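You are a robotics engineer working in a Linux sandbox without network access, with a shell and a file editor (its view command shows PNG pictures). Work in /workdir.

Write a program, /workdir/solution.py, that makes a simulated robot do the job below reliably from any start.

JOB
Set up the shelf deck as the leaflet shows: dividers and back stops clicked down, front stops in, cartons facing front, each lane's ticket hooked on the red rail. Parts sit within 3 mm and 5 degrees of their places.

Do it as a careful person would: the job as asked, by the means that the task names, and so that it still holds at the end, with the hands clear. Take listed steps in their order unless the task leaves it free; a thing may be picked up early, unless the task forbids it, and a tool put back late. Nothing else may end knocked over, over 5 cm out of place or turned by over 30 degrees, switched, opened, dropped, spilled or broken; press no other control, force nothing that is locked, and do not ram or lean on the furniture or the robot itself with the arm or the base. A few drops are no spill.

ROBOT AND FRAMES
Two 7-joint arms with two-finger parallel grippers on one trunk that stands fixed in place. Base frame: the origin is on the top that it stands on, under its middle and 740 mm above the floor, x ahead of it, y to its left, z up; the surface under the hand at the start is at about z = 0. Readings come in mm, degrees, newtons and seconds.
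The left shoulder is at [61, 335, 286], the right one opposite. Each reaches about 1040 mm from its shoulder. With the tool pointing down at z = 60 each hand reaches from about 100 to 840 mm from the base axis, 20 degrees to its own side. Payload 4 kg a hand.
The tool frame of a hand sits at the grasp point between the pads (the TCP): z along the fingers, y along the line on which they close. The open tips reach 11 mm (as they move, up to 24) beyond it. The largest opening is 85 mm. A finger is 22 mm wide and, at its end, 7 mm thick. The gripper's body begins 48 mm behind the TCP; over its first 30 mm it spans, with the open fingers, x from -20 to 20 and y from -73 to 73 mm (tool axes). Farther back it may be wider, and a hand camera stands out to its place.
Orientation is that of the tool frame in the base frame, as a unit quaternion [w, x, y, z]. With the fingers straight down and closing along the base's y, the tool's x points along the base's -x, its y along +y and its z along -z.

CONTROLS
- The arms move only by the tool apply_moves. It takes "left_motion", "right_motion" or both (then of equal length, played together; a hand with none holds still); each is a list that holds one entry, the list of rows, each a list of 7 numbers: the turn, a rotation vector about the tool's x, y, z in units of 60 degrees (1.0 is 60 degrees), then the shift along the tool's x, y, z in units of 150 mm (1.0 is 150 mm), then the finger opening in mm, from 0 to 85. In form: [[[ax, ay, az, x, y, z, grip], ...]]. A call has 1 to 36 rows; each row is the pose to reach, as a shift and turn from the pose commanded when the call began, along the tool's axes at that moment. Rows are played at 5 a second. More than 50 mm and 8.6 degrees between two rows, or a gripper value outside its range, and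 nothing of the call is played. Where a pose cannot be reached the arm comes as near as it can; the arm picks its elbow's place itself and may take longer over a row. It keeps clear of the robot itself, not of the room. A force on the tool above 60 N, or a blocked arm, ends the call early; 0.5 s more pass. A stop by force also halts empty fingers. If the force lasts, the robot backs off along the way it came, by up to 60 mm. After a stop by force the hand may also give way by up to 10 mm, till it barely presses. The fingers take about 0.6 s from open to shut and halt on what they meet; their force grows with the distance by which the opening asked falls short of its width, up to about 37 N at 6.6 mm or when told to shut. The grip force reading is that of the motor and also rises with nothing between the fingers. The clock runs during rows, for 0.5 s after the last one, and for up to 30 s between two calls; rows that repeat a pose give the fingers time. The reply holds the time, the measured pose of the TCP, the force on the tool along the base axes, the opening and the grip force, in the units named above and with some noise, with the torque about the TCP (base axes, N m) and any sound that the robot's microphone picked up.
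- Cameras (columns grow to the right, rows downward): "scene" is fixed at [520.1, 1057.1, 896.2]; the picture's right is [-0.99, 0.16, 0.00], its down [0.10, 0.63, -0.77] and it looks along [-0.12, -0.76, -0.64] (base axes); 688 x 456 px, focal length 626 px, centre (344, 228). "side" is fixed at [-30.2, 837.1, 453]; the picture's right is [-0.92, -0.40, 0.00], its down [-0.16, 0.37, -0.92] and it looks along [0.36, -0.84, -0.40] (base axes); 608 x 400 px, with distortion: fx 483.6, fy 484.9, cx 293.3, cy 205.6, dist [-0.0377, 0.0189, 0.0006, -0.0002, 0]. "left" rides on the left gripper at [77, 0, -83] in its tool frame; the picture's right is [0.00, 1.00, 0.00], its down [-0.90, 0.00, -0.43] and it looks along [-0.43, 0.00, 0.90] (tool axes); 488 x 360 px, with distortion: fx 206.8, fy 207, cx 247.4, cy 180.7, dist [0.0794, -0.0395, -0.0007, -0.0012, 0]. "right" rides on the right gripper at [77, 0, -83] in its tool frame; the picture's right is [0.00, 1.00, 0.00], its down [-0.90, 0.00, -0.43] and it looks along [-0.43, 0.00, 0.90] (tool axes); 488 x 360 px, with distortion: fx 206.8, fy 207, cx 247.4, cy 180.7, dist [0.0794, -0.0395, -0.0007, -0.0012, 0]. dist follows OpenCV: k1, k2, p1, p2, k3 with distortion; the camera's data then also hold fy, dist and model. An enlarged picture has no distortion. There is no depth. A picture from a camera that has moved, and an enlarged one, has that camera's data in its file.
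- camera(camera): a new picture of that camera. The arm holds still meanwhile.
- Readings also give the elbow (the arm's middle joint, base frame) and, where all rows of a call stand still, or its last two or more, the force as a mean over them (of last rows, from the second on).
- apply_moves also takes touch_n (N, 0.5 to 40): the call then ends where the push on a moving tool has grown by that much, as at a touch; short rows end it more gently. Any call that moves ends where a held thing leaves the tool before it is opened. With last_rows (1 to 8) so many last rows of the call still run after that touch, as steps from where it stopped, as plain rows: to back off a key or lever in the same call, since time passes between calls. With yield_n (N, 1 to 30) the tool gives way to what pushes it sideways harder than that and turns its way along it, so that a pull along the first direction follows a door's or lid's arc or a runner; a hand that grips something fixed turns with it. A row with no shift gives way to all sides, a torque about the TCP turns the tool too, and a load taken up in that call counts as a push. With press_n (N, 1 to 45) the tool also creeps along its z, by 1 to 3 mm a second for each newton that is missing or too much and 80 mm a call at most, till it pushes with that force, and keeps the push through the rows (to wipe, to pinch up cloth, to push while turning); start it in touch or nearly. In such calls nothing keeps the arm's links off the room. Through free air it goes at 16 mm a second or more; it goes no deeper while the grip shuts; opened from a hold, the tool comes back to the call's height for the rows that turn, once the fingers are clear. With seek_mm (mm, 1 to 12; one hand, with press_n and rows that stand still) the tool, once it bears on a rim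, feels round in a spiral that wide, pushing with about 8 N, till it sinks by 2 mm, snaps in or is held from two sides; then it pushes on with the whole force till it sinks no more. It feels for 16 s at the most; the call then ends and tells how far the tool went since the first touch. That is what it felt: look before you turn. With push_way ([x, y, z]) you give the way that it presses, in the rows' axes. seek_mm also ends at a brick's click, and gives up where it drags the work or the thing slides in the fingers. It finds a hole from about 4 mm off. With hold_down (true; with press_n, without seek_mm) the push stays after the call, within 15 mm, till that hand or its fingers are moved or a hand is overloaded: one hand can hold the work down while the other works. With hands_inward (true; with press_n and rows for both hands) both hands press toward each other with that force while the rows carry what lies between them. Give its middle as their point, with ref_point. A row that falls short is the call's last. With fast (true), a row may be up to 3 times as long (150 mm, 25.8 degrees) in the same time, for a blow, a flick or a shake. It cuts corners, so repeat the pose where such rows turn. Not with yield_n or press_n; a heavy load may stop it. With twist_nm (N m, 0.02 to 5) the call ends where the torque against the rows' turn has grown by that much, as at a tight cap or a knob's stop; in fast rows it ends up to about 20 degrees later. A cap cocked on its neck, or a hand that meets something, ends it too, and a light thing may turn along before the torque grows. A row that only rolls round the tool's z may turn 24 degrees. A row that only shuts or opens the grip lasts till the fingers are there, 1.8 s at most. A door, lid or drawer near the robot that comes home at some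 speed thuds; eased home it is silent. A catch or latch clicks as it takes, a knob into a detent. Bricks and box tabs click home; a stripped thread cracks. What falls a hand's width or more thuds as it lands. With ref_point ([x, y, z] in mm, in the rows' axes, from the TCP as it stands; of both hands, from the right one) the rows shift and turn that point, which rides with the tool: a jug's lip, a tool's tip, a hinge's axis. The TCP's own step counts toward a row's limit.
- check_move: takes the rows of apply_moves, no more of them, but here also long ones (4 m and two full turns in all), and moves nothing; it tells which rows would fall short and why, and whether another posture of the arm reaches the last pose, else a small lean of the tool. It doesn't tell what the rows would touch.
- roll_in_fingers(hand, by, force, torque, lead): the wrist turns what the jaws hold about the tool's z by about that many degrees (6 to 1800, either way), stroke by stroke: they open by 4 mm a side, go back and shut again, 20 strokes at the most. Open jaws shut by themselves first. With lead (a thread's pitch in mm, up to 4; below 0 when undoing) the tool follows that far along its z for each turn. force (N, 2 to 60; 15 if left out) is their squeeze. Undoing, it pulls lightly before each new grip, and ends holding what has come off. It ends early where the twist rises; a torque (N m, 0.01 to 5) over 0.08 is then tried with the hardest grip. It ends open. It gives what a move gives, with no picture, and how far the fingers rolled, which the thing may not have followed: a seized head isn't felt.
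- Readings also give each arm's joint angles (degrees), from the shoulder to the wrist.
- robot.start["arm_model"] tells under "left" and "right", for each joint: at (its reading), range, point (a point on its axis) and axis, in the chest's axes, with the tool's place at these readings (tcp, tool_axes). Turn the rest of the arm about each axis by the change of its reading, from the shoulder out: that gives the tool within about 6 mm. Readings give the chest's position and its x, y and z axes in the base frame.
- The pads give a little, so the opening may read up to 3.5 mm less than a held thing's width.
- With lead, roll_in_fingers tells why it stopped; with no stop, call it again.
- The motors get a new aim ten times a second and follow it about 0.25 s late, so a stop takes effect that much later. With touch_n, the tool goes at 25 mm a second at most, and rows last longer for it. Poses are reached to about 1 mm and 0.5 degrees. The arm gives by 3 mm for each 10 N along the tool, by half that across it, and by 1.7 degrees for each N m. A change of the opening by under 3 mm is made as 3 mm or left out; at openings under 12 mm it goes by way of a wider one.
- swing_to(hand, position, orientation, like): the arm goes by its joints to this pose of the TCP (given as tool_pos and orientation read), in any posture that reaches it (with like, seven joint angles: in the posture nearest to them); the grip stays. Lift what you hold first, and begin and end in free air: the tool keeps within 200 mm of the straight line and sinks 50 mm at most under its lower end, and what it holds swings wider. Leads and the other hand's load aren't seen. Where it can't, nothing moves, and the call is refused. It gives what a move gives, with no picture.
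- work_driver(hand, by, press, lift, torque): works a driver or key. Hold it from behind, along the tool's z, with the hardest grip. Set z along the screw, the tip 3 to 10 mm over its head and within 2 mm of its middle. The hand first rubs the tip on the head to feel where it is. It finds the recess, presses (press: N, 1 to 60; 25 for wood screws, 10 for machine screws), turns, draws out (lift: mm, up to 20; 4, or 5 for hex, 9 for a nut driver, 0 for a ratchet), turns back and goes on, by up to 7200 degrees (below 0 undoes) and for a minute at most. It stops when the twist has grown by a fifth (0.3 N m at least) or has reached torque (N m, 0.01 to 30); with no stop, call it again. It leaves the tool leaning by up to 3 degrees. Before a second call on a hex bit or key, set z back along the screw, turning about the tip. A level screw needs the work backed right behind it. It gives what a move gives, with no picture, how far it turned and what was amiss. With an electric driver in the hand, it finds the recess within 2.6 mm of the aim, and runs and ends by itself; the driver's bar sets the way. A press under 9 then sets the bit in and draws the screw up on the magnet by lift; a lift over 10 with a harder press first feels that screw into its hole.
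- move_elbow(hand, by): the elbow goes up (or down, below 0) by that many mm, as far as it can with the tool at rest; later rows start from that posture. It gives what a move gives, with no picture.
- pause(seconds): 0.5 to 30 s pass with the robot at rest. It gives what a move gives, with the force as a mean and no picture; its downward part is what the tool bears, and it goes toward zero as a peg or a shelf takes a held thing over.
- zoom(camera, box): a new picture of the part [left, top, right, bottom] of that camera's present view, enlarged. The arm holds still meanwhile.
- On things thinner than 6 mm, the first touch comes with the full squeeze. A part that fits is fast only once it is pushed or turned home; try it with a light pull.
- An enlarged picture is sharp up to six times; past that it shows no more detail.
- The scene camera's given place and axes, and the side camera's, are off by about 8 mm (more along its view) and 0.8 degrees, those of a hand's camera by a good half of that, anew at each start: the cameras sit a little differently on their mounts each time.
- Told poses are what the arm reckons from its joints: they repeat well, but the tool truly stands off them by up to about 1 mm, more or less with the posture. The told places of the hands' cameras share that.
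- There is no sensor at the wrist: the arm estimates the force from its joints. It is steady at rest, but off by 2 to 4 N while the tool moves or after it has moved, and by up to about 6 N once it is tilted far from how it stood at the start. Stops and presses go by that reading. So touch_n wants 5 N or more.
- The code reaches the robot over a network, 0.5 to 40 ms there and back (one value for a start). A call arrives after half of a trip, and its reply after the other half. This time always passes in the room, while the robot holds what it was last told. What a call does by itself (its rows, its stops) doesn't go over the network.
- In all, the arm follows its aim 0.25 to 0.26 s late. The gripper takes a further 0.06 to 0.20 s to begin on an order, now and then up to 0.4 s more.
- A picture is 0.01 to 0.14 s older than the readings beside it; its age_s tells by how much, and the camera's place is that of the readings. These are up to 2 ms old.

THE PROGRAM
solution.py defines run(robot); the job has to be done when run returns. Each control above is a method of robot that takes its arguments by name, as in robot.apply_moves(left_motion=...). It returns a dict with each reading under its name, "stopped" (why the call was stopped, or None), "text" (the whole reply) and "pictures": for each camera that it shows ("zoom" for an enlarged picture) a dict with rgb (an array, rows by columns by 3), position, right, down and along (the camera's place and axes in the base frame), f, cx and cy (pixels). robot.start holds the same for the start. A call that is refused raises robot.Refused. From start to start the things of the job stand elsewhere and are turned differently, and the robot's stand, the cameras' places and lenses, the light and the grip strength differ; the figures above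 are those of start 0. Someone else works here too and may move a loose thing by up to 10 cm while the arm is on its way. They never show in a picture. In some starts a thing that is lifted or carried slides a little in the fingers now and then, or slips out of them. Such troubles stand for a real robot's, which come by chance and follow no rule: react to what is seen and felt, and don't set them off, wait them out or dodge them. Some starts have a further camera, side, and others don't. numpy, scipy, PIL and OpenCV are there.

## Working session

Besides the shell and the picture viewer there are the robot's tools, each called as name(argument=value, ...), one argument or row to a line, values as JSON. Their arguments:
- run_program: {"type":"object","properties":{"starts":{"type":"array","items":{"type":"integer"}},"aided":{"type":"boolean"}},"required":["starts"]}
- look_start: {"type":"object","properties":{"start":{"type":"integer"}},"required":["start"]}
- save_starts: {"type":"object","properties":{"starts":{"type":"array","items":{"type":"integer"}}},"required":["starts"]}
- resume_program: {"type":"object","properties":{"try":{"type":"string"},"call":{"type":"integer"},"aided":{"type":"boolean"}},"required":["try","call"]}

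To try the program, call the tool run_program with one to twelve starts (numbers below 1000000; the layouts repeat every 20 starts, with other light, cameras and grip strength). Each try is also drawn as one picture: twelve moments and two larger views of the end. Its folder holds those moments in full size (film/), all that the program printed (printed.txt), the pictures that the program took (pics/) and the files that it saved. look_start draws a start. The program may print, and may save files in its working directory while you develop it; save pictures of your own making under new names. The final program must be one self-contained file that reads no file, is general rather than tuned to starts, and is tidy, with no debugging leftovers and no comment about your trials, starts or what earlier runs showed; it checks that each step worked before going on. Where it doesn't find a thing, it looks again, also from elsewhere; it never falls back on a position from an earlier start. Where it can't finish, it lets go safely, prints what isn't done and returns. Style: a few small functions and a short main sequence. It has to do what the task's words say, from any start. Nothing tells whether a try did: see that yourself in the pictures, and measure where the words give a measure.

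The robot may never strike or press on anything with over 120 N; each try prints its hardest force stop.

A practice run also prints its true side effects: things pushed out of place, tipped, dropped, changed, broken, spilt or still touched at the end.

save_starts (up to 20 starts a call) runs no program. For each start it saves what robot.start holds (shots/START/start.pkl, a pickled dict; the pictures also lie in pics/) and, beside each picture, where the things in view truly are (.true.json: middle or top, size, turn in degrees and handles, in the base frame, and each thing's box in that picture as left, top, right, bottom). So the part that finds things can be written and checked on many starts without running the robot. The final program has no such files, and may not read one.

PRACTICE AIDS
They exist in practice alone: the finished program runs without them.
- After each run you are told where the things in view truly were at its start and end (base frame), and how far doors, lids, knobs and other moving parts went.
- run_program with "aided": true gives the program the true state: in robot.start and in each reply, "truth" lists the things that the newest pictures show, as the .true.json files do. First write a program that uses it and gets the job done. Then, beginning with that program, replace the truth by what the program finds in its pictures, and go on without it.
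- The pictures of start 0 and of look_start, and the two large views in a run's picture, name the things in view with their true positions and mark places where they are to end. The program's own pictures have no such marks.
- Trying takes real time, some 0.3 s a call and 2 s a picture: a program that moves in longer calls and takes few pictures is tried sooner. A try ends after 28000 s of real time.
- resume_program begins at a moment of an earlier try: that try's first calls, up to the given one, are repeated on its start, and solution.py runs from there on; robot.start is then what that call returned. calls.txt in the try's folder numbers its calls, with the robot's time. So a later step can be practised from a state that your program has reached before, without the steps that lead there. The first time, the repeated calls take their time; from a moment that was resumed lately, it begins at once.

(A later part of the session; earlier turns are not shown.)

```bash
cd /workdir; cat dev/src/10_geometry* dev/src/20_shapes* dev/src/25_kinds*
```

```text
import collections
import contextlib
import dataclasses
import functools
import itertools

import cv2
import numpy as np
from scipy.spatial import ConvexHull
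from scipy.spatial.transform import Rotation


# ---------------------------------------------------------------- geometry (mm, degrees)

def pose(x=0.0, y=0.0, z=0.0, yaw=0.0, pitch=0.0, roll=0.0):
    T = np.eye(4)
    T[:3, :3] = Rotation.from_euler("xyz", [roll, pitch, yaw], degrees=True).as_matrix()
    T[:3, 3] = x, y, z
    return T


def twist(v):
    """The pose of a shift v[:3] and a rotation vector v[3:]."""
    T = np.eye(4)
    T[:3, :3] = Rotation.from_rotvec(np.radians(v[3:6])).as_matrix()
    T[:3, 3] = v[:3]
    return T


def untwist(T):
    return np.r_[T[:3, 3], np.degrees(Rotation.from_matrix(T[:3, :3]).as_rotvec())]


def inverse(T):
    return np.linalg.inv(T)


def apply(T, points):
    return np.asarray(points, float) @ T[:3, :3].T + T[:3, 3]


def heading(T):
    return np.degrees(np.arctan2(T[1, 0], T[0, 0]))


def offset(A, B):
    """Distance and angle between two poses."""
    v = untwist(inverse(A) @ B)
    return np.linalg.norm(v[:3]), np.linalg.norm(v[3:])


def raised(T, by):
    return pose(z=by) @ T


def box(x0, x1, y0, y1, z0, z1):
    return np.array([[x, y, z] for x in (x0, x1) for y in (y0, y1) for z in (z0, z1)], float)


def plate(half_outline, axis, a, b):
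    """A plate from a to b along an axis, its outline mirrored about the upright middle line."""
    return np.array([np.insert([s * u, z], axis, t) for u, z in half_outline for s in (-1, 1) for t in (a, b)], float)


def drum(radius, z0, z1):
    return np.array([[radius * np.cos(a), radius * np.sin(a), z] for a in np.arange(8) * np.pi / 4 for z in (z0, z1)])


def hole(x, y, z, half_x, half_y):
    return np.array([[x + a * half_x, y + b * half_y, z] for a, b in ((-1, -1), (1, -1), (1, 1), (-1, 1))], float)


class Shape:
    """Convex solids and the rims of holes, with points sampled along their edges."""

    def __init__(self, solids, rims=(), step=3.0, bevel=0.0):
        self.planes = []
        self.corners = np.vstack(solids)
        self.half = np.ptp(self.corners, axis=0) / 2
        self.middle = self.corners.min(0) + self.half
        edges = []
        for corners in solids:
            hull = ConvexHull(corners)
            normals = hull.equations[:, :3]
            self.planes.append(np.unique(hull.equations.round(5), axis=0))
            for i, k in np.ndindex(hull.neighbors.shape):
                j = hull.neighbors[i, k]
                if j > i and normals[i] @ normals[j] < 0.999:
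                    edges.append((*corners[np.delete(hull.simplices[i], k)], normals[i], normals[j]))
        for rim in rims:
            normal = np.cross(rim[1] - rim[0], rim[2] - rim[1])
            normal /= np.linalg.norm(normal)
            edges += [(a, b, normal, normal) for a, b in zip(rim, np.roll(rim, -1, axis=0))]
        samples = []
        for a, b, n1, n2 in edges:
            length = np.linalg.norm(b - a)
            count = int(np.clip(length / step, 1, 30))
            samples += [(a + (b - a) * (k + 0.5) / count, (b - a) / length, n1, n2) for k in range(count)]
        samples = np.array(samples)
        open_air = self.distance(samples[:, 0] + 0.3 * (samples[:, 2] + samples[:, 3])) > 0
        self.sharp, self.tangents, self.n1, self.n2 = samples[open_air].transpose(1, 0, 2)
        self.frame = np.vstack([self.corners, self.sharp])
        self.points = self.sharp - bevel * (self.n1 + self.n2)

    def distance(self, points):
        """A lower bound of each point's distance to the solids, negative inside them."""
        return np.min([(points @ p[:, :3].T + p[:, 3]).max(axis=-1) for p in self.planes], axis=0)

    def nearest(self, points, limit):
        """The least distance of some points to the solids, if under a limit."""
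        near = (np.abs(points - self.middle) < self.half + limit).all(1)
        return min(limit, self.distance(points[near]).min()) if near.any() else limit

    def hides(self, points, eye, margin=-0.05):
        """Which points have a solid between themselves and the eye."""
        rays = eye - points
        hidden = np.zeros(len(points), bool)
        for p in self.planes:
            slope = rays @ p[:, :3].T
            t = (margin - points @ p[:, :3].T - p[:, 3]) / np.where(np.abs(slope) < 1e-9, 1e-9, slope)
            enter = np.where(slope < 0, t, 0).max(axis=1).clip(0)
            leave = np.where(slope < 0, 1, t).min(axis=1).clip(None, 1)
            hidden |= leave > enter
        return hidden

    def probes(self):
        """Points inside the shape, beginning near its middle, and points a little way outside it."""
        random = np.random.default_rng(0)
        points = random.uniform(self.corners.min(0) - 14, self.corners.max(0) + 14, (60000, 3))
        distance = self.distance(points)
        inside, outside = points[distance < -0.5][:60], points[(distance > 7) & (distance < 14)][:60]
        return inside[np.linalg.norm(inside - inside.mean(0), axis=1).argsort()], outside

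    def seen_from(self, eye):
        rays = eye - self.points
        rays /= np.linalg.norm(rays, axis=1, keepdims=True)
        facing = np.maximum((rays * self.n1).sum(1), (rays * self.n2).sum(1)) > 0.05
        return facing & ~self.hides(self.sharp, eye)


def gap_between(shape, T, bodies, limit):
    """The least distance, if under a limit, from a shape at a pose to bodies, each a shape and its pose."""
    for other, U in bodies:
        M = inverse(U) @ T
        if np.linalg.norm(apply(M, shape.middle) - other.middle) < np.linalg.norm(shape.half) + np.linalg.norm(other.half) + limit:
            limit = shape.nearest(apply(inverse(M), other.frame), other.nearest(apply(M, shape.frame), max(limit, 0)))
            if limit <= 0:
                return 0.0
    return limit


def resting_poses(shape):
    """The ways in which a shape can lie on a top."""
    hull, areas = ConvexHull(shape.corners), {}
    for corners, plane in zip(shape.corners[hull.simplices], hull.equations.round(3)):
        areas[tuple(plane)] = areas.get(tuple(plane), 0) + np.linalg.norm(np.cross(*(corners[1:] - corners[0]))) / 2
    rests = []
    for plane in (plane for plane, area in areas.items() if area > 0.04 * hull.area):
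        rests.append(pose(z=-plane[3]))
        rests[-1][:3, :3] = Rotation.align_vectors([[0, 0, -1]], [plane[:3]])[0].as_matrix()
    return rests

# ---------------------------------------------------------------- the things of the job
# Every part's frame has x toward the shelf's back, y to the left and z up from its underside.

DECK_TOP = 34.0
LANES = (64.0, 0.0, -64.0)
DIVIDER_LINES = (96.0, 32.0, -32.0, -96.0)

DECK = Shape(
    [box(-83.2, 86.8, -112, 112, 0, DECK_TOP), box(-85.9, -83.2, -112, 112, 0, DECK_TOP + 12)]
    + [box(x - 3.8, x + 3.8, y - 2.8, y + 2.8, DECK_TOP, DECK_TOP + 7.6) for x in (-69, 69) for y in DIVIDER_LINES]
    + [box(24.4, 39.6, y - 3.6, y + 3.6, DECK_TOP, DECK_TOP + 7.6) for y in LANES],
    [hole(-62.1, y, DECK_TOP, 1.9, 22.5) for y in LANES])
DIVIDER = Shape(
    [plate([(77, 1), (77, 43), (72.5, 53.3), (62, 58)], 1, -1.5, 1.5)]
    + [box(x - 8, x + 8, -7, 7, 0, 9) for x in (-69, 69)], step=2.0)
BACK_STOP = Shape(
    [plate([(14, 0), (21, 16), (21, 68), (15, 74)], 0, -20, -16), box(-16, 22, -14, 14, 0, 9)],
    [hole(0, 0, 9, 8.6, 4.65), hole(0, 0, 0, 8.6, 4.65)[::-1]], step=2.0)
FRONT_STOP = Shape([plate([(22, 0), (22, 42), (18, 46)], 0, -1.5, 1.5)], step=1.5)
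CARTON = Shape([box(-17, 17, -28, 28, 0, 100)], bevel=0.33)
TICKET = Shape([box(-4.5, -2.2, -24, 24, 0, 22), box(-4.5, 4.3, -24, 24, 22, 38), box(2, 4.3, -24, 24, 11, 22)], step=2.0)
SLOT_RACK = Shape([box(-22, 22, -115, 115, 0, 16)], [hole(0, y, 16, 1.9, 23) for y in (-78, 0, 78)], step=5.0)
HOOK_RACK = Shape([box(-20, 20, -115, 115, 0, 12), box(-1, 1, -115, 115, 12, 42)], step=5.0)
LEAFLET_FACE = pose(pitch=30.2)
LEAFLET = Shape([apply(LEAFLET_FACE, box(0, 2, -213, 213, 0, 305))],
                [apply(LEAFLET_FACE @ pose(pitch=-90), hole(141, 0, 0, *half)) for half in ((133, 68), (44.3, 203))], step=10.0)

COLUMN = Shape([drum(54, 0, 330)], step=20.0)
TRUNK = Shape([drum(50, 0, 120)], step=20.0)

# Mean and spread of each colour, as View.tints gives it.
COLOURS = {"pink": [(0.1, 0.3, -0.22), (0.5, 0.13, 0.08)], "green": [(0.0, 0.08, 0.29), (0.5, 0.11, 0.1)],
           "blue": [(0.0, -0.45, 0.01), (0.5, 0.16, 0.07)], "grey": [(0.05, 0.1, 0.01), (0.4, 0.032, 0.035)],
           "black": [(-0.85, 0.09, 0.0), (0.38, 0.09, 0.06)], "wood": [(0.0, 0.68, 0.06), (0.5, 0.17, 0.08)]}


def tip_reach(gap):
    """How far the finger tips stand beyond the TCP."""
    return np.sqrt(57.5 ** 2 - (gap / 2 - 5.5) ** 2) - 33.3


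@functools.lru_cache(maxsize=None)
def hand_shape(gap, whole=True):
    """The gripper in the tool frame; the whole hand also has its camera and the wrist."""
    y, tip = gap / 2, tip_reach(gap)
    elbow = np.interp(gap, [0, 50, 85], [57, 62, 63]), np.interp(gap, [0, 85], [-65, -90])

    def link(half_x, outline):
        return [np.array([[x, s * u, z] for u, z in outline for x in (-half_x, half_x)]) for s in (-1, 1)]

    return Shape(
        link(11, [(y, tip), (y + 7, tip), (y + 8, tip - 38), (y, tip - 38)])
        + link(8, [(y + 7, tip - 14), (y + 15, tip - 36), (y + 32, tip - 49), (y + 2, tip - 50)])
        + link(19.5, [(y + 2, tip - 44), (y + 8, tip - 39), (y + 14, tip - 44), (19, -78), (7, -78)])
        + link(14, [(y + 22, tip - 46), (y + 31, tip - 48), (elbow[0] + 7, elbow[1]), (elbow[0] + 5, elbow[1] - 8), (30, -90)])
        + [box(-20, 20, -30, 30, -78, -48), box(-23, 23, -38, 38, -100, -78), drum(42, -150, -100)]
        + whole * [drum(48, -330, -150), box(60, 101, -16, 16, -117, -81), box(-62, 75, -21, 21, -124, -83),
                   box(20, 83, -47, 47, -170, -139)], step=7.0)
class Grasp:
    """The tool's pose in a part's frame, the width between the pads and how poor a hold it is."""

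    def __init__(self, T, width, cost=0.0):
        self.pose, self.width, self.cost = T, width, cost

    def opening(self, slack):
        return max(13, round(self.width + slack))


def pinches(axis, width, point, over, cost=0.0):
    """Grasps from all round that close along one of a part's axes, with the tips so far over a point."""
    y, u, v = np.roll(np.eye(3), -axis, axis=0)
    grasps = []
    for angle, flip in itertools.product(np.radians(range(0, 360, 10)), (1, -1)):
        z = np.cos(angle) * u + np.sin(angle) * v
        T = pose(*(point + (over - tip_reach(width)) * z))
        T[:3, :3] = np.c_[np.cross(flip * y, z), flip * y, z]
        grasps.append(Grasp(T, width, cost))
    return grasps


def printed(x, ys, zs, marked):
    """A face of a part as points, its normal, and which of the points lie on a white label."""
    y, z = (a.ravel() for a in np.meshgrid(np.linspace(*ys, 24), np.linspace(*zs, 24)))
    return np.c_[np.full(y.size, x), y, z], np.array([np.sign(x), 0, 0]), marked(y, z)


@dataclasses.dataclass(eq=False)
class Kind:
    name: str
    shape: Shape
    grasps: list = ()
    hover: tuple = ()           # how far behind and over its place it is lined up
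    gate: tuple = ()            # the same for a point on its way down
    clicks: bool = False
    soft: bool = False
    prints: list = ()           # faces that tell its front from its back
    flips: list = ()            # half turns after which its outline looks the same
    two_sided: bool = False


HALF_TURN = pose(yaw=180)
DECKS, LEAFLETS = Kind("deck", DECK), Kind("leaflet", LEAFLET)
SLOT_RACKS, HOOK_RACKS = Kind("rack of the front stops", SLOT_RACK), Kind("rack of the tickets", HOOK_RACK)
DIVIDERS = Kind(
    "divider", DIVIDER, hover=(0, 28), gate=(0, 12), clicks=True, two_sided=True,
    grasps=pinches(1, 3, (0, 0, 47), 12) + pinches(1, 3, (-25, 0, 47), 12, 4) + pinches(1, 3, (25, 0, 47), 12, 4)
    + pinches(2, 57, (0, 0, 29.5), 0, 6))
BACK_STOPS = Kind(
    "back stop", BACK_STOP, hover=(0, 64), gate=(0, 12), clicks=True,
    grasps=pinches(0, 4, (-18, 0, 63), 11) + pinches(1, 42, (-18, 0, 60), 6, 6)
    + pinches(1, 28, (10, 0, 4.5), 12, 3) + pinches(2, 9, (14, 0, 4.5), 10, 2))
FRONT_STOPS = Kind(
    "front stop", FRONT_STOP, hover=(0, 72), gate=(0, 17), two_sided=True,
    grasps=pinches(0, 3, (0, 0, 37), 9) + pinches(1, 44, (0, 0, 34), 6, 3) + pinches(1, 44, (0, 0, 16), 0.7, 6))
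CARTONS = Kind(
    "carton", CARTON, hover=(-3, 106), gate=(1.4, 24), soft=True,
    grasps=pinches(0, 34, (0, 0, 90), 8) + pinches(1, 56, (0, 0, 90), 8) + pinches(0, 34, (0, 0, 90), 2, 2)
    + pinches(1, 56, (0, 0, 90), 2, 2) + pinches(0, 34, (0, 0, 40), 8, 4) + pinches(1, 56, (0, 0, 40), 8, 4),
    prints=[printed(-17, (-24, 24), (16, 64), lambda y, z: np.hypot(y, z - 44) < 12.5),
            printed(17, (-24, 24), (6, 64), lambda y, z: (abs(y) < 17) & (abs(z - 23) < 17))],
    flips=[pose(), HALF_TURN, pose(z=100, roll=180), pose(z=100, roll=180) @ HALF_TURN])
TICKETS = Kind(
    "ticket", TICKET, hover=(-8, 40), gate=(0.4, 16),
    grasps=pinches(1, 48, (-9, 0, 33), 5) + pinches(0, 8.8, (0, 0, 31), 5, 2) + pinches(1, 48, (0, 0, 10), 1, 6),
    prints=[printed(-4.5, (-23, 23), (1, 37), lambda y, z: (abs(y) < 20) & (abs(z - 19) < 12))],
    flips=[pose(), HALF_TURN])
RACKS = {FRONT_STOPS: SLOT_RACKS, TICKETS: HOOK_RACKS}


@dataclasses.dataclass(eq=False)
class Thing:
    kind: Kind
    colour: str
    pose: np.ndarray
    seat: np.ndarray = None     # its place in the deck's frame, once it sits there
    proof: np.ndarray = None    # how well each of its flips agrees with the print seen so far

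    @property
    def shape(self):
        return self.kind.shape

    @property
    def corners(self):
        return apply(self.pose, self.shape.corners)

    @property
    def middle(self):
        return apply(self.pose, self.shape.middle)
```

```bash
cd /workdir; cat dev/src/30_vision* dev/src/35_search* dev/src/40_arm*
```

```text
# ---------------------------------------------------------------- pictures

def camera_pose(picture):
    T = pose(*picture["position"])
    T[:3, :3] = Rotation.from_matrix(np.c_[picture["right"], picture["down"], picture["along"]]).as_matrix()
    return T


class View:
    """A picture without distortion, and the camera that took it."""

    def __init__(self, picture, arm):
        self.f, self.centre = picture["f"], np.array([picture["cx"], picture["cy"]]) - 0.5
        self.rgb = np.ascontiguousarray(picture["rgb"])
        self.valid = np.ones(self.rgb.shape[:2], np.uint8)
        if "dist" in picture:
            K = np.array([[self.f, 0, self.centre[0]], [0, self.f, self.centre[1]], [0, 0, 1]])
            lens = K.copy()
            lens[1, 1] = picture["fy"]
            maps = cv2.initUndistortRectifyMap(lens, np.array(picture["dist"]), None, K, self.rgb.shape[1::-1], cv2.CV_32FC1)
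            self.rgb = cv2.remap(self.rgb, *maps, cv2.INTER_CUBIC, borderMode=cv2.BORDER_REPLICATE)
            self.valid = cv2.remap(self.valid, *maps, cv2.INTER_NEAREST)
        self.valid = cv2.erode(self.valid, np.ones((7, 7)), borderValue=0)
        self.log = cv2.GaussianBlur(np.log(self.rgb.astype(np.float32) + 15), (0, 0), 0.8)
        self.arm, self.told, self.edge_maps = arm, arm.shift @ camera_pose(picture), {}
        self.hands = [(hand_shape(round(a.gap), whole=a is not arm), a.tool) for a in (arm, arm.other)]

    @property
    def camera(self):
        return self.told @ self.arm.mount

    def project(self, points, camera=None):
        q = apply(inverse(self.camera if camera is None else camera), points)
        return self.f * q[..., :2] / np.maximum(q[..., 2:], 1.0) + self.centre

    def scale(self, point):
        """Pixels per mm at a point."""
        return self.f / max(apply(inverse(self.camera), point)[2], 20.0)

    def lookup(self, image, points):
        """The values of a map of this picture at some points; the border's for those beyond it."""
        u, v = np.rint(self.project(points)).astype(int).T
        return image[v.clip(0, image.shape[0] - 1), u.clip(0, image.shape[1] - 1)]

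    def shows(self, points, others=()):
        """Which points lie in the picture and are hidden neither by the hands nor by other things."""
        ok = self.lookup(self.valid, points) > 0
        for shape, T, margin in [(*hand, 0.5) for hand in self.hands] + [(*other, -0.05) for other in others]:
            back = inverse(T)
            ok &= ~shape.hides(apply(back, points), apply(back, self.camera[:3, 3]), margin)
        return ok

    def free(self):
        """The pixels that the hands leave free."""
        u, v = np.meshgrid(*(np.arange(2, n, 4) for n in self.valid.shape[::-1]))
        rays = np.c_[(np.c_[u.ravel(), v.ravel()] - self.centre) / self.f, np.ones(u.size)]
        free = self.shows(apply(self.camera, 500 * rays)).reshape(u.shape).astype(np.float32)
        return cv2.resize(cv2.erode(free, np.ones((3, 3))), self.valid.shape[::-1])

    def tints(self):
        """Brightness, red against blue and green against both, each measured from the table's."""
        tints = self.log @ np.float32([[1 / 3, 1, -0.5], [1 / 3, 0, 1], [1 / 3, -1, -0.5]])
        spots = spread_over(np.arange(100, 650, 15), np.arange(-500, 560, 15), [0])[:, :3, 3]
        table = self.lookup(tints, spots[self.shows(spots)])
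        return tints - np.float32([np.percentile(table[:, 0], 35), *np.median(table[:, 1:], axis=0)])

    def likeness(self, colour):
        mean, spread = np.float32(COLOURS[colour])
        return np.exp(-0.125 * (((self.tints - mean) / spread) ** 2).sum(2) ** 2)


class Edges:
    """For the visible edge points of a shape at a pose, the edges found beside them in a view."""

    def __init__(self, shape, T, view, reach, others=()):
        points = apply(T, shape.points)
        use = shape.seen_from(apply(inverse(T), view.camera[:3, 3])) & view.shows(points, others)
        self.view, self.count, self.scale = view, use.sum(), view.scale(points.mean(0))
        self.points, self.normals, self.found = np.zeros((0, 3)), np.zeros((0, 2)), np.zeros((0, 2))
        if not self.count:
            return
        uv = view.project(points[use])
        along = view.project(apply(T, shape.points + 0.01 * shape.tangents)[use]) - uv
        along /= np.linalg.norm(along, axis=1, keepdims=True) + 1e-12
        across = along[:, ::-1] * [-1, 1]
        radius = max(2.0, reach * self.scale)
        s = np.arange(-int(2 * radius) - 2, int(2 * radius) + 3) / 2
        lines = [(uv[:, None] + e * along[:, None] + s[:, None] * across[:, None]).astype(np.float32) for e in (-1.5, 0, 1.5)]
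        profile = np.mean([cv2.remap(view.log, xy, None, cv2.INTER_LINEAR, borderMode=cv2.BORDER_REPLICATE) for xy in lines], 0)
        g = 2 * np.sqrt((np.gradient(profile, axis=1) ** 2).mean(2))
        peak = (g[:, 1:-1] >= g[:, :-2]) & (g[:, 1:-1] >= g[:, 2:]) & (g[:, 1:-1] > 0.012)
        merit = peak * np.sqrt(g[:, 1:-1]) * np.exp(-(s[1:-1] / radius) ** 2)
        i, k = np.arange(len(uv)), merit.argmax(1) + 1
        before, at, after = g[i, k - 1], g[i, k], g[i, k + 1]
        shift = s[k] + 0.25 * (before - after) / np.minimum(before - 2 * at + after, -1e-9)
        hit = merit.max(1) > 0
        self.points, self.normals, self.found = shape.points[use][hit], across[hit], (uv + shift[:, None] * across)[hit]

    def errors(self, T, camera=None):
        """How far, in mm, the shape's edges at pose T miss the found ones."""
        uv = self.view.project(apply(T, self.points), camera)
        return ((uv - self.found) * self.normals).sum(1) / self.scale


def solve(errors, x, sigma, spread):
    """Robust least squares, from x on, for small corrections whose expected sizes are sigma (0: fixed).

    Neighbouring edge points err alike, so that each counts for a fraction of a measurement."""
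    sigma, x = np.array(sigma, float), x.copy()
    free = np.flatnonzero(sigma)
    for _ in range(4):
        e = errors(x)
        J = np.array([errors(x + 0.01 * np.eye(len(x))[k]) - e for k in free]).T / 0.01
        w = 1 / (1 + (e / spread) ** 2) / max(spread, 0.3) ** 2 / 12
        prior = np.diag(sigma[free] ** -2.0)
        x[free] -= np.linalg.solve(J.T * w @ J + prior, J.T * w @ e + prior @ x[free])
    return x


def fit(shape, T, views, sigma, reach=3.0, others=(), pivot=None):
    """Pull a shape onto the edges in the views. Its pose may change along and about the pivot's axes.

    Returns the pose and the share of its visible edge points that have an edge on them."""
    pivot = T if pivot is None else pivot
    start = inverse(pivot) @ T
    x = np.zeros(6)
    for r in [reach * 0.7 ** k for k in range(12) if reach * 0.7 ** k > 0.7] + [0.7, 0.7]:
        edges = [Edges(shape, T, view, r, others) for view in views]
        if sum(len(e.points) for e in edges) < 8:
            return T, 0.0
        spread = max(r / 4, 0.4 / max(e.scale for e in edges))
        x = solve(lambda v: np.concatenate([e.errors(pivot @ twist(v) @ start) for e in edges]), x, sigma, spread)
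        T = pivot @ twist(x) @ start
    hits = sum((np.abs(e.errors(T)) < max(0.5, 1.0 / e.scale)).sum() for e in edges)
    return T, hits / sum(e.count for e in edges)


def edge_maps(view, tolerance):
    """For eight directions, how clearly an edge of that direction passes within tolerance pixels."""
    gx, gy = (cv2.Sobel(view.log, cv2.CV_32F, *order, scale=1 / 8) for order in ((1, 0), (0, 1)))
    xx, yy, xy = (cv2.blur((a * b).mean(2), (3, 3)) for a, b in ((gx, gx), (gy, gy), (gx, gy)))
    strength = np.clip((np.hypot(xx - yy, 2 * xy) ** 0.5 - 0.008) / 0.03, 0, 1)
    angle = 0.5 * np.arctan2(2 * xy, xx - yy)
    disc = cv2.getStructuringElement(cv2.MORPH_ELLIPSE, (2 * int(tolerance / 2) + 1,) * 2)
    maps = [cv2.dilate(strength * np.square(np.square(np.square(np.sin(angle - k * np.pi / 8)))), disc) for k in range(8)]
    return np.dstack([cv2.GaussianBlur(m, (0, 0), max(tolerance / 3, 0.5)) for m in maps]).astype(np.float16)


def edge_scores(shape, poses, view, tolerance, count=100):
    """How well the edges in a view bear out each of many poses of a shape, from 0 to 1."""
    pixels = round(tolerance * view.scale(poses[:, :3, 3].mean(0)))
    if pixels not in view.edge_maps:
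        view.edge_maps[pixels] = edge_maps(view, pixels)
    maps = view.edge_maps[pixels]
    pick = np.linspace(0, len(shape.points) - 1, count).astype(int)
    points, tangents, n1, n2 = (a[pick].astype(np.float32) for a in (shape.points, shape.tangents, shape.n1, shape.n2))
    h, w = view.valid.shape
    scores = []
    for M in np.array_split((inverse(view.camera) @ poses).astype(np.float32), len(poses) // 4000 + 1):
        turn = M[:, :3, :3].transpose(0, 2, 1)
        q, d = points @ turn + M[:, None, :3, 3], tangents @ turn
        facing = np.minimum((n1 @ turn * q).sum(2), (n2 @ turn * q).sum(2)) < 0
        xy = q[..., :2] / np.maximum(q[..., 2:], 1)
        along = d[..., :2] - xy * d[..., 2:]
        k = np.rint(np.arctan2(along[..., 1], along[..., 0]) * 8 / np.pi).astype(int) % 8
        u, v = np.rint(view.f * xy + view.centre).astype(int).transpose(2, 0, 1)
        inside = (u >= 0) & (u < w) & (v >= 0) & (v < h)
        value = np.where(inside, maps[v * inside, u * inside, k], 0.15)
        scores.append((value * facing).sum(1) / np.maximum(facing.sum(1), 1))
    return np.concatenate(scores)


def spread_over(xs, ys, yaws, rest=np.eye(4)):
    """All poses with these places and turns on the top, for one way of resting on it."""
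    poses = np.repeat(np.array([pose(yaw=a) @ rest for a in yaws])[None], len(xs) * len(ys), axis=0)
    poses[:, :, :2, 3] += np.stack(np.meshgrid(xs, ys), -1).reshape(-1, 1, 2)
    return poses.reshape(-1, 4, 4)
ON_TOP = (5, 5, 0, 0, 0, 5)


def colour_volume(views, colour, low, size, step):
    """For a grid of points, the share of the views that show a colour there."""
    volume = np.zeros((size[2], size[1], size[0], 2), np.float32)
    for view in views:
        image = np.dstack([view.likeness(colour) * view.free, view.free])
        K = np.array([[view.f, 0, view.centre[0]], [0, view.f, view.centre[1]], [0, 0, 1]])
        P = K @ (inverse(view.camera) @ pose(*low))[:3] * [step, step, step, 1]
        for k, layer in enumerate(volume):
            layer += cv2.warpPerspective(image, np.c_[P[:, :2], P[:, 3] + k * P[:, 2]], tuple(size[:2]), flags=cv2.WARP_INVERSE_MAP | 1)
    return (volume[..., 0] / np.maximum(volume[..., 1], 2.5)).T


def colour_guesses(shape, colour, views, area, rests, known, step=4.0):
    """The poses at which a shape fills a patch of a colour best. Rests are its ways of lying on the top."""
    inside, outside = shape.probes
    rim = np.ceil(np.linalg.norm(outside - inside[0], axis=1).max() / step).astype(int) + 1
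    low = np.array([area[0], area[2], 0]) - step * np.array([rim, rim, 0])
    top = max(apply(rest, outside)[:, 2].max() for rest in rests)
    size = np.array([area[1] - area[0] + 2 * rim * step, area[3] - area[2] + 2 * rim * step, top + 2 * step]) / step
    volume = colour_volume(views, colour, low, size.astype(int), step)
    poses, scores = [], []
    for rest in rests:
        layer = round(apply(rest, inside[0])[2] / step)
        cells = np.argwhere(volume[rim:-rim, rim:-rim, layer] > 0.4) + rim
        cells = np.c_[cells, np.full(len(cells), layer)]
        for other, T in known:
            cells = cells[other.distance(apply(inverse(T), low + step * cells)) > 0]
        for yaw in range(0, 360, 4) if len(cells) else ():
            T = pose(yaw=yaw) @ rest
            T[:2, 3] -= apply(T, inside[0])[:2]
            shares = []
            for probes in (inside, outside):
                x, y, z = np.rint(apply(T, probes) / step).astype(int).T
                shares.append(volume[cells[:, :1] + x[z >= 0], cells[:, 1:2] + y[z >= 0], z[z >= 0]].mean(1))
            score = shares[0] - 0.7 * shares[1]
            for k in score.argsort()[-150:]:
                poses.append(T + np.outer([*(low + step * cells[k])[:2], 0, 0], [0, 0, 0, 1]))
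                scores.append(score[k])
    return np.reshape(poses, (-1, 4, 4)), np.array(scores)


def best_views(shape, T, views, count):
    points = apply(T, shape.probes[0])
    return sorted(views, key=lambda view: -view.lookup(view.free, points).mean() ** 2 / np.linalg.norm(view.camera[:3, 3] - points[0]))[:count]


def edge_guesses(shape, views, area, rests, yaws, step):
    """Poses all over an area, with how well the edges in the views bear them out."""
    poses = np.vstack([spread_over(np.arange(*area[:2], step), np.arange(*area[2:], step), yaws, rest) for rest in rests])
    return poses, np.mean([edge_scores(shape, poses, view, step) for view in views], axis=0)


def candidates(shape, poses, scores, views, count, known=(), sigma=ON_TOP, reach=4):
    """Of many guesses, the one that fits best at each of the likeliest places, with its merit; the best come first."""
    middles, scores, found = poses[:, :3] @ [*shape.middle, 1], scores.copy(), []
    while len(found) < count and len(scores) and scores.max() > 0.15:
        distances = np.linalg.norm(middles - middles[scores.argmax()], axis=1)
        near = np.flatnonzero(distances < 22)
        near = near[scores[near].argsort()[-1500:]]
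        close = best_views(shape, poses[near[-1]], views, 5)
        edges = np.mean([edge_scores(shape, poses[near], view, reach) for view in close[:4]], axis=0)
        k = near[(scores[near] * edges ** 2).argmax()]
        T, quality = fit(shape, poses[k], close, sigma, reach, known, pose(*middles[k]))
        found.append((quality * np.sqrt(max(scores[k], 0)), T))
        scores[distances < 16] = 0
    return sorted(found, key=lambda f: -f[0])


def print_match(faces, T, views, others):
    """How well the colourless labels on a thing's faces show in the views: below 0 where they should and don't."""
    total = 0.0
    for (points, normal, marked), view in itertools.product(faces, views):
        points = apply(T, points)
        ray = view.camera[:3, 3] - points.mean(0)
        facing = T[:3, :3] @ normal @ ray / np.linalg.norm(ray)
        seen = view.shows(points, others) if facing > 0.2 else np.zeros(len(points), bool)
        if min((seen & marked).sum(), (seen & ~marked).sum()) > 30:
            tint = view.lookup(view.log, points[seen])
            pale = tint.min(1) - tint.max(1)
            total += facing * seen.mean() * (np.nan_to_num(np.corrcoef(pale, marked[seen])[0, 1]) - 0.3)
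    return total
# ---------------------------------------------------------------- arms

DOWN = pose(pitch=180)
UPPER_ARM, FOREARM, WRIST = 421.0, 314.0, 310.0
ELBOW_UP = [0, 0, 0, 105, 0, 75, 0]


class Failed(Exception):
    """A step did not work."""


class Missing(Failed):
    """A thing is not where it was thought to be."""

    def __init__(self, thing):
        super().__init__(f"a {thing.kind.name} is not where it was")
        self.thing = thing


def lean_and_turn(T):
    """A tool's lean from straight down, as a rotation vector, and its turn about its own axis."""
    axis = np.array([T[1, 2], -T[0, 2], 0])
    lean = np.degrees(np.arctan2(np.linalg.norm(axis), -T[2, 2])) * axis / (np.linalg.norm(axis) + 1e-12)
    return lean, heading(twist(np.r_[0, 0, 0, -lean]) @ T @ DOWN)


class Arm:
    def __init__(self, robot, name):
        self.robot, self.name, self.side = robot, name, 1 if name == "left" else -1
        self.other = self.load = self.grasp = None
        self.mishaps = []           # tool poses at which something went wrong
        self.shift = np.eye(4)      # from the pose that the arm tells to the one that it has
        self.read(robot.start)
        self.shoulder = np.add(robot.start["chest position"], robot.start["arm_model"][name]["point"][1])
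        self.rest = pose(340, 400 * self.side, 330, 180) @ DOWN
        self.grip, self.mount, self.lens = 85.0, np.eye(4), robot.start["pictures"][name]
        self.eye = inverse(self.tool) @ camera_pose(self.lens)

    def read(self, reply):
        told = pose(*reply[self.name + "_tool_pos"])
        told[:3, :3] = Rotation.from_quat(np.roll(reply[self.name + "_orientation"], -1)).as_matrix()
        self.gap, self.squeeze = reply[self.name + "_finger_gap"], reply[self.name + "_gripper_force"]
        self.joints, self.elbow, self.force = reply[self.name + "_joint angles"], reply[self.name + "_elbow"], reply[self.name + "_ft_force"]  #DEV
        self.locate(self.shift @ told)
        return reply

    def locate(self, tool):
        self.tool = tool
        if self.load:
            self.load.pose = tool @ inverse(self.grasp.pose)

    def correct(self, error):
        self.shift = error @ self.shift
        self.locate(error @ self.tool)

    def bodies(self, T=None):
        """The hand, and what it holds, with the tool at a pose."""
        T = self.tool if T is None else T
        hand = [(hand_shape(round(max(self.gap, self.grip))), T)]
        return hand + [(self.load.shape, T @ inverse(self.grasp.pose))] if self.load else hand

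    def strain(self, T):
        """How awkward a pose is for this arm with its elbow up; endless where it is out of reach."""
        reach = T[:3, 3] - WRIST * T[:3, 2] - self.shoulder
        distance = np.linalg.norm(reach)
        bend, roll = self.wrist(T)
        if not (255 < distance < 715 and 12 < bend < 112 and abs(roll) < 165):
            return np.inf
        excess = [abs(roll) - 80, bend - 90, 30 - bend, 300 - distance, distance - 620, -self.side * T[1, 3] - 50]
        return (np.maximum(excess, 0) ** 2 / np.array([40, 15, 12, 30, 60, 150]) ** 2).sum()

    def wrist(self, T):
        """The wrist's bend, and its roll from the middle of its range, with the elbow up."""
        reach = T[:3, 3] - WRIST * T[:3, 2] - self.shoulder
        distance = np.linalg.norm(reach)
        out = reach / distance
        up = np.array([0, 0, 1]) - out * out[2]
        cosine = min(max((distance ** 2 + FOREARM ** 2 - UPPER_ARM ** 2) / (2 * distance * FOREARM), -1), 1)
        x, y, z = (cosine * out - np.sqrt(1 - cosine ** 2) * up / np.linalg.norm(up)) @ T[:3, :3]
        return np.degrees([np.arctan2(np.hypot(x, y), z), np.arctan2(y, x)])

    def line(self, A, B, step=40.0):
        """Poses from A to B. The tool turns the way round that keeps the wrist off its stop."""
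        (lean0, turn0), (lean1, turn1) = lean_and_turn(A), lean_and_turn(B)
        options = []
        for turn in (turn1 - turn0) % 360 - np.array([0, 360]):
            shift, angle = B[:3, 3] - A[:3, 3], abs(turn) + np.linalg.norm(lean1 - lean0)
            count = int(max(np.linalg.norm(shift) / step, angle / 7.5)) + 1
            poses = [twist(np.r_[A[:3, 3] + t * shift, lean0 + t * (lean1 - lean0)]) @ pose(yaw=turn0 + t * turn) @ DOWN
                     for t in np.arange(count + 1) / count]
            if abs(turn) < 20:
                return poses[1:]
            rolls = np.unwrap([self.wrist(T)[1] for T in poses], period=360)
            options.append((abs(rolls[-1]) > 180, abs(turn), poses[1:]))
        return min(options, key=lambda option: option[:2])[2]

    def motion(self, poses):
        scale = np.array([150, 150, 150, 60, 60, 60])
        rows = [[*np.roll(untwist(inverse(self.tool) @ T) / scale, 3).tolist(), float(self.grip)] for T in poses]
        return {self.name + "_motion": [rows]}

    def can_follow(self, poses):
        some = poses[::-len(poses) // 30][::-1]
        return self.name + " hand would fall short" not in self.robot.check_move(**self.motion(some))

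    def holds(self):
        return self.squeeze > 3 and self.gap > 1.5

    def play(self, poses, **options):
        """Move through poses, in as many calls as they need. Returns the last reply."""
        for k in range(0, len(poses), 35):
            rows = poses[k:k + 35]
            reply = self.read(self.robot.apply_moves(**self.motion(rows + rows[-1:]), **options))
            if self.load and not self.holds():
                fallen, self.load = self.load, None
                note("  SLIPPED", self.tool, self.gap, self.squeeze)  #DEV
                raise Missing(fallen)
            if options and reply["stopped"]:
                break
            if reply["stopped"] or offset(self.tool, rows[-1])[0] > 25:
                note("  HELD", reply["text"][:400])  #DEV
                raise Failed(f"the {self.name} arm was held up")
        return reply

    def move(self, target, step=40.0, **options):
        return self.play(self.line(self.tool, target, step), **options)

    def fingers(self, opening):
        self.grip = opening
        self.play([self.tool] * 2)

    def press(self, force, **options):
        """Push straight down with a force, and tell whether something clicked."""
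        reply = self.play([self.tool] * 2, press_n=force, push_way=(-self.tool[2, :3]).tolist(), **options)
        return any(sound in str(reply.get("heard")) for sound in ("snap", "click"))

    def swing_to_rest(self):
        """Go to the pose of rest by the joints, which brings the elbow up."""
        if self.tool[2, 3] < self.rest[2, 3] - 20:
            self.move(raised(self.tool, self.rest[2, 3] - self.tool[2, 3]))
        turn = np.roll(Rotation.from_matrix(self.rest[:3, :3]).as_quat(), 1)
        self.read(self.robot.swing_to(hand=self.name, position=self.rest[:3, 3].tolist(), orientation=turn.tolist(), like=ELBOW_UP))

    def viewpoint(self, point, azimuth, tilt, distance):
        """The tool's pose for a look at a point, tilted from straight down toward an azimuth."""
        return pose(*point, yaw=azimuth) @ pose(pitch=-tilt) @ pose(yaw=90, roll=180) @ pose(z=-distance) @ inverse(self.eye)

    def faces(self, point):
        x, y, z = apply(inverse(self.tool @ self.eye), point)
        return np.hypot(x, y) < 1.2 * z

    def look(self, points=None, margin=0.0):
        """A whole picture, or one enlarged to some points with a margin in mm."""
        if points is None:
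            return View(self.robot.camera(camera=self.name)["pictures"][self.name], self)
        lens, size = self.lens, np.array(self.lens["rgb"].shape[1::-1])
        q = apply(inverse(self.tool @ self.eye @ self.mount), points)
        q[:, 2] = np.maximum(q[:, 2], np.maximum(np.hypot(q[:, 0], q[:, 1]) / 1.5, 20))
        K = np.array([[lens["f"], 0, lens["cx"]], [0, lens.get("fy", lens["f"]), lens["cy"]], [0, 0, 1]])
        uv = cv2.projectPoints(q, np.zeros(3), np.zeros(3), K, np.array(lens.get("dist", [0.0] * 5)))[0].reshape(-1, 2)
        low, high = uv.min(0).clip(0, size), uv.max(0).clip(0, size)
        half = size / 2 * np.clip(((high - low + 2 * margin * lens["f"] / q[:, 2].mean()) / size).max(), 1 / 6, 1)
        middle = np.clip((low + high) / 2, half, size - half)
        reply = self.robot.zoom(camera=self.name, box=[int(v) for v in (*(middle - half), *(middle + half))])
        return View(reply["pictures"]["zoom"], self)
```

```bash
cd /workdir; cat dev/src/45_scene* dev/src/50_survey*
```

```text
# ---------------------------------------------------------------- getting about

class Scene:
    """The two arms and what is known of the things round them."""

    def __init__(self, robot):
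        self.robot, self.things, self.lost, self.deck = robot, [], [], None
        self.left, self.right = self.arms = Arm(robot, "left"), Arm(robot, "right")
        self.left.other, self.right.other = self.right, self.left
        self.posts = [(COLUMN, pose(*arm.shoulder[:2])) for arm in self.arms] + [(TRUNK, np.eye(4))]

    def add(self, kind, T, colour=None):
        self.things.append(Thing(kind, colour, T))
        return self.things[-1]

    def lose(self, thing):
        self.lost.append(thing)
        if thing is not self.deck:
            self.things.remove(thing)

    def occupant(self, kind, place):
        return next((t for t in self.things if t.kind is kind and t.seat is not None and offset(t.seat, place)[0] < 1), None)

    def nearest_first(self, point):
        return sorted(self.arms, key=lambda arm: -arm.side * point[1])

    def move_deck(self, T):
        shift = T @ inverse(self.deck.pose)
        for thing in self.things:
            if thing is self.deck or thing.seat is not None:
                thing.pose = shift @ thing.pose

    def bodies(self, *but):
        return [(thing.shape, thing.pose) for thing in self.things if thing not in but]

    def overhead(self, bodies, T, margin=20.0):
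        """A tool pose raised so far that the bodies which go with it pass over all the parts."""
        held = [arm.load for arm in self.arms]
        tops = [t.corners[:, 2].max() for t in self.things if t.kind is not LEAFLETS and t not in held]
        lowest = min(apply(U, shape.corners)[:, 2].min() for shape, U in bodies)
        return raised(T, max(0.0, max(tops + [100.0]) + margin - lowest))

    def room(self, arm, T, limit):
        """How far, up to a limit, a hand and its load stay from the leaflet, the robot's posts and the other hand."""
        tall = [(t.shape, t.pose) for t in self.things if t.kind is LEAFLETS] + self.posts + arm.other.bodies()
        return min(gap_between(shape, U, tall, limit) for shape, U in arm.bodies(T))


def hands_clear(poses, other_tool, margin):
    """Whether an open hand that goes through some poses keeps its distance from the other hand."""
    return all(gap_between(hand_shape(85), T, [(hand_shape(85), other_tool)], margin) >= margin for T in poses)


def routes(scene, arm, target):
    """Ways up, across and down to a pose: the plain one first, then higher ones and ones that bow outward."""
    level = max(scene.overhead(arm.bodies(pose(z=-T[2, 3]) @ T), np.eye(4))[2, 3]
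                for T in [arm.tool] + arm.line(arm.tool, target, 100))
    limit = min(scene.room(arm, arm.tool, 30), scene.room(arm, target, 30)) - 5
    for extra, bow in ((0, 0), (60, 0), (30, 100), (130, 0), (30, -100)):
        A, B = (raised(T, max(0, level + extra - T[2, 3])) for T in (arm.tool, target))
        across = arm.line(A, B)
        if bow:
            via = pose(x=bow) @ across[len(across) // 2]
            across = arm.line(A, via) + arm.line(via, B)
        up = arm.line(arm.tool, A, 30) + [A] if A[2, 3] > arm.tool[2, 3] + 1 else []
        down = [B] + arm.line(B, target, 30) if B[2, 3] > target[2, 3] + 1 else []
        if limit > 0 and all(scene.room(arm, T, limit) >= limit for T in up + across + down):
            yield up + across + down


def go(scene, arm, target):
    """Take the first route that the arm can follow, and tell whether there was one."""
    if not hands_clear([target], arm.other.tool, 30):
        return False
    for route in itertools.islice(routes(scene, arm, target), 3):
        if arm.can_follow(route):
            arm.play(route)
            note("  go", arm.name, target[:3, 3], len(route), offset(arm.tool, target), arm.wrist(arm.tool), arm.joints, arm.elbow[2])  #DEV
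            return True
    return False


def park(scene, arm):
    if offset(arm.tool, arm.rest)[0] > 10:
        go(scene, arm, arm.rest)
    arm.swing_to_rest()
    note("  parked", arm.name, arm.joints)  #DEV


def travel(scene, arm, target):
    """Go to a pose. Where that fails, get the other arm out of the way, and then this one into its plain posture."""
    for hindrance in (arm.other, arm):
        if go(scene, arm, target):
            return
        park(scene, hindrance)
    if not go(scene, arm, target):
        arm.mishaps.append(target)
        raise Failed(f"the {arm.name} arm finds no way")


def make_room(scene, arm, poses):
    """See to it that an arm can go through some poses, and park the other if that is in the way."""
    if not (hands_clear(poses, arm.other.tool, 30) and arm.can_follow(poses)):
        park(scene, arm.other)
        if not arm.can_follow(poses):
            arm.mishaps.append(poses[-1])
            raise Failed(f"the {arm.name} arm does not get there")
# ---------------------------------------------------------------- finding the things

# Places of the tool (x, y, z, turn) for looking round, in the deck's frame, and whether the deck is in full view.
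LOOKOUTS = {"left": [(-20, 50, 300, 0, True), (60, -30, 220, 90, True), (20, 130, 280, 180, True), (-20, 0, 220, 270, True),
                     (10, 330, 280, 250, False), (30, 290, 280, 100, False)],
            "right": [(70, -340, 300, 110, False), (60, -30, 220, 90, True), (20, -130, 280, 180, True), (-70, -240, 300, -160, False),
                      (150, -220, 300, -90, False), (-20, 0, 220, -90, True), (0, -130, 280, -10, True), (100, -300, 300, -40, False)]}
UPRIGHT = [np.eye(4)]
LANE_COLOURS = ("pink", "green", "blue")


def surroundings(point, radius):
    return point[0] - radius, point[0] + radius, point[1] - radius, point[1] + radius


def spot_deck(views, point, radius):
    guesses = edge_guesses(DECK, views[:3], surroundings(point, radius), UPRIGHT, range(-32, 33, 4), 8)
    for merit, T in candidates(DECK, *guesses, views, 2, sigma=(10, 10, 10, 1, 1, 5), reach=8):
        note("deck", merit, T)  #DEV
        if merit > 0.3:
            return pose(*T[:2, 3], yaw=heading(T))
    raise Failed("the deck is not in sight")


def find_deck(scene, arm):
    for x, y in ((330, 120), (400, -80), (450, 300), (520, 100)):
        with contextlib.suppress(Failed):
            travel(scene, arm, pose(x, y, 300) @ DOWN)
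            return scene.add(DECKS, spot_deck([arm.look()], (x, y), 180))
    raise Failed("the deck is not in sight")


def calibrate(arm, views, deck):
    """Work out how a hand's camera sits on its mount from views all round the deck. Returns the deck's pose."""
    def errors(x, edges):
        return [e.errors(deck @ twist(x[6:]), e.view.told @ twist(x[:6])) for e in edges]

    x = np.zeros(12)
    for radius, step in ((20, 4), (8, 2), (0, 2)):
        edges, T = [], deck @ twist(x[6:])
        for view in views:
            near = np.arange(-radius, radius + 1, step)
            poses = spread_over(T[0, 3] + near, T[1, 3] + near, [heading(T)])
            best = poses[edge_scores(DECK, poses, view, step).argmax()]
            edges.append(Edges(DECK, fit(DECK, best, [view], (10, 10, 10, 1, 1, 1), 1.5 * step)[0], view, 0.7))
        for spread in (10, 2, 0.3):
            x = solve(lambda v: np.concatenate(errors(v, edges)), x, (6, 6, 6, 0.6, 0.6, 0.6, 20, 20, 0.3, 0.05, 0.05, 3), spread)
        arm.mount = twist(x[:6])
    misses = [np.median(np.abs(e)) if len(e) else np.inf for e in errors(x, edges)]
    note("mount", arm.name, x[:6], deck @ twist(x[6:]), misses)  #DEV
    if sum(miss < 0.4 for miss in misses) < 3:
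        raise Failed(f"the views of the {arm.name} camera do not agree")
    return deck @ twist(x[6:])


def look_round(scene, arm):
    """Whole views of the work from many sides, taken with a camera that is calibrated on the way."""
    views, close = [], []
    for x, y, z, turn, sees_deck in LOOKOUTS[arm.name]:
        if go(scene, arm, scene.deck.pose @ pose(x, y, z, turn) @ DOWN):
            views.append(arm.look())
            if sees_deck:
                close.append(arm.look(scene.deck.corners, 25))
    scene.deck.pose = calibrate(arm, close, scene.deck.pose)
    return views


def look_about(scene, point, radius, turn=0):
    """Whole views of a place from several sides, by the arms that get there."""
    views = []
    for arm in scene.nearest_first(point):
        spots = [arm.viewpoint([*point[:2], 30], azimuth + turn, 25, 240 + radius) for azimuth in range(0, 360, 60)]
        for T in sorted((T for T in spots if arm.strain(T) < 8), key=lambda T: arm.wrist(T)[1]):
            if len(views) < 5 and not arm.load:
                with contextlib.suppress(Failed):
                    travel(scene, arm, T)
                    views.append(arm.look())
    return views


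def spot(kind, colour, count, views, area, rests, known):
    """The poses of up to so many things of a kind, other than the known ones."""
    found = []
    if kind is LEAFLETS:
        guesses = edge_guesses(LEAFLET, best_views(LEAFLET, pose(np.mean(area[:2]), np.mean(area[2:])), views, 3), area, rests, range(-25, 26, 3), 10)
        options = candidates(LEAFLET, *guesses, views, 3, known, (10, 10, 0, 0, 0, 3), 10)
    elif kind is FRONT_STOPS:
        guesses = edge_guesses(kind.shape, views[-4:], area, rests, range(0, 360, 10), 4)
        options = candidates(kind.shape, *guesses, views, 8, known)
    else:
        options = candidates(kind.shape, *colour_guesses(kind.shape, colour, views, area, rests, known), views, 2 * count + 3, known)
    for merit, T in options:
        inside = apply(T, kind.shape.probes[0])
        apart = all((shape.distance(apply(inverse(U), inside)) < 3 * (shape is kind.shape)).mean() < 0.25 for shape, U in known)
        note("   option", kind.name, colour, merit, T, apart) if apart else None  #DEV
        if apart and merit > 0.3 and len(found) < count:
            found.append(T)
            known.append((kind.shape, T))
    return found


def find(scene, kind, colour, count, views, area, rests):
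    """Add so many things of a kind to the scene. Where the views don't show them, look again from elsewhere."""
    found = []
    for attempt in range(3):
        found += [scene.add(kind, T, colour) for T in spot(kind, colour, count - len(found), views, area, rests, scene.bodies())]
        if len(found) == count:
            return found
        x0, x1, y0, y1 = area
        for y in np.linspace(y0, y1, 2 * round((y1 - y0) / 400) + 1)[1::2] if attempt < 2 else ():
            views += look_about(scene, ((x0 + x1) / 2, y), 80 - 50 * attempt, 30 * attempt)
    raise Failed(f"a {kind.name} is not in sight")


def face_front(scene, thing, views):
    """Flip a thing's frame to agree with its print in these and earlier views. Returns how sure that is."""
    poses = [thing.pose @ flip for flip in thing.kind.flips]
    if thing.proof is None:
        thing.proof = np.array([0.05 * T[0, 0] + 0.3 * T[2, 2] for T in poses])
    thing.proof += [print_match(thing.kind.prints, T, views, scene.bodies(thing)) for T in poses]
    best = thing.proof.argmax()
    thing.pose, thing.proof = poses[best], thing.proof[np.arange(len(poses)) ^ best]
    note("   print", thing.kind.name, thing.colour, thing.pose, best, thing.proof)  #DEV
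    return thing.proof[0] - thing.proof[1:].max()


def make_sure_of_front(scene, thing, views):
    """Tell a thing's front from its back, with closer looks where the views leave that in doubt."""
    sure = face_front(scene, thing, views)
    for arm, turn in itertools.product(scene.nearest_first(thing.middle), (0, 180, 35, -35, 145, -145)):
        T = arm.viewpoint(thing.middle, heading(thing.pose) + turn, 42, 330)
        if sure < 0.4 and not arm.load and arm.strain(T) < 5 and go(scene, arm, T):
            sure = face_front(scene, thing, [arm.look(thing.corners, 15)])


def lane_order(view, leaflet, others):
    """The colours of the lanes from left to right in the leaflet's pictures of the cartons, or None if unclear."""
    y, z = (a.ravel() for a in np.meshgrid(np.arange(-50, 50), np.arange(105, 163)))
    orders = set()
    for panel in (0, -135):
        points = apply(leaflet @ LEAFLET_FACE, np.c_[0 * y, y + panel, z])
        seen = view.shows(points, others)
        if seen.mean() > 0.8:
            tints = view.lookup(view.tints, points[seen])[:, 1:]
            tints -= np.median(tints, axis=0)
            masks = {c: (np.abs(tints - COLOURS[c][0][1:]) < 1.8 * np.array(COLOURS[c][1][1:])).all(1) for c in LANE_COLOURS}
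            note("   panel", panel, [(c, m.sum(), np.median(y[seen][m])) for c, m in masks.items()])  #DEV
            if min(mask.sum() for mask in masks.values()) > 40:
                orders.add(tuple(sorted(masks, key=lambda c: -np.median(y[seen][masks[c]]))))
    return orders.pop() if len(orders) == 1 else None


def read_leaflet(scene, leaflet):
    panels = apply(leaflet.pose @ LEAFLET_FACE, box(0, 0, -190, 55, 100, 170))
    for arm, turn in itertools.product(scene.arms, (10, -10, 25)):
        with contextlib.suppress(Failed):
            travel(scene, arm, arm.viewpoint(panels.mean(0), heading(leaflet.pose) + turn, 45, 380))
            order = lane_order(arm.look(panels, 40), leaflet.pose, scene.bodies(leaflet))
            if order:
                return order
    raise Failed("the leaflet cannot be read")


def take_stock(scene, views):
    """Find the leaflet, the racks and all the parts."""
    x, y = scene.deck.pose[:2, 3]
    table = x - 300, x + 340, y - 480, y + 480
    find(scene, LEAFLETS, None, 1, views, (x + 120, x + 330, y - 250, y + 250), UPRIGHT)
    for colour in LANE_COLOURS:
        find(scene, CARTONS, colour, 2, views, table, UPRIGHT)
    find(scene, DIVIDERS, "grey", 4, views, table, UPRIGHT)
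    find(scene, BACK_STOPS, "black", 3, views, table, UPRIGHT + [pose(z=20, pitch=-90)])
    rack, = find(scene, SLOT_RACKS, "wood", 1, views, table, UPRIGHT)
    for along in (-78, 0, 78):
        scene.add(FRONT_STOPS, rack.pose @ pose(0, along, 5))
    rack, = find(scene, HOOK_RACKS, "wood", 1, views, table, UPRIGHT)
    tickets = [find(scene, TICKETS, c, 1, views, surroundings(rack.middle, 130), [pose(z=20)])[0] for c in LANE_COLOURS]
    rack.pose = pose(*np.mean([t.middle for t in tickets], axis=0)[:2], yaw=heading(tickets[0].pose))


def follow_rack(scene, rack, riders, views):
    """If a rack is no longer where it was, find it, and with it the parts that ride on it."""
    if fit(rack.shape, rack.pose, best_views(rack.shape, rack.pose, views, 3), ON_TOP, 3, scene.bodies(rack, *riders))[1] < 0.4:
        others = [t for t in scene.things if t is not rack and t not in riders]
        for T in spot(rack.kind, rack.colour, 1, views, surroundings(rack.middle, 130), UPRIGHT, [(t.shape, t.pose) for t in others]):
            shift = min((T, T @ HALF_TURN), key=lambda U: offset(U, rack.pose)[1]) @ inverse(rack.pose)
            for thing in riders + [rack]:
                thing.pose = shift @ thing.pose


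def find_again(scene, thing):
    """Find a thing that was moved or has fallen."""
    views = look_about(scene, thing.middle, 80)
    if thing is scene.deck:
        return scene.move_deck(spot_deck(views, thing.middle, 130))
    rests = resting_poses(thing.shape)
    if DECK.nearest(apply(inverse(scene.deck.pose), thing.corners * [1, 1, 0]), 60) < 60:
        rests += [raised(rest, DECK_TOP) for rest in rests]
    for rack in [t for t in scene.things if t.kind is RACKS.get(thing.kind) and t.shape.nearest(apply(inverse(t.pose), thing.corners), 10) < 10]:
        follow_rack(scene, rack, [t for t in scene.things + [thing] if t.kind is thing.kind and t.seat is None], views)
        rests.append(pose(z=thing.pose[2, 3]))
    found, = find(scene, thing.kind, thing.colour, 1, views, surroundings(thing.middle, 160), rests)
    note("FOUND AGAIN", found.kind.name, found.pose)  #DEV
    shot("found " + found.kind.name, views[:3], [(found.shape, found.pose)])  #DEV
    if found.kind.prints:
        make_sure_of_front(scene, found, views)


def survey(scene):
    """Find everything, and return the colours of the lanes from left to right."""
    for arm in sorted(scene.arms, key=lambda arm: -abs(arm.tool[1, 3])):
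        arm.swing_to_rest()
    scene.deck = find_deck(scene, scene.left)
    views = look_round(scene, scene.left)
    park(scene, scene.left)
    views += look_round(scene, scene.right)
    park(scene, scene.right)
    take_stock(scene, views)
    for thing in scene.things:
        if thing.kind.prints:
            make_sure_of_front(scene, thing, views)
    return read_leaflet(scene, scene.things[1])
```

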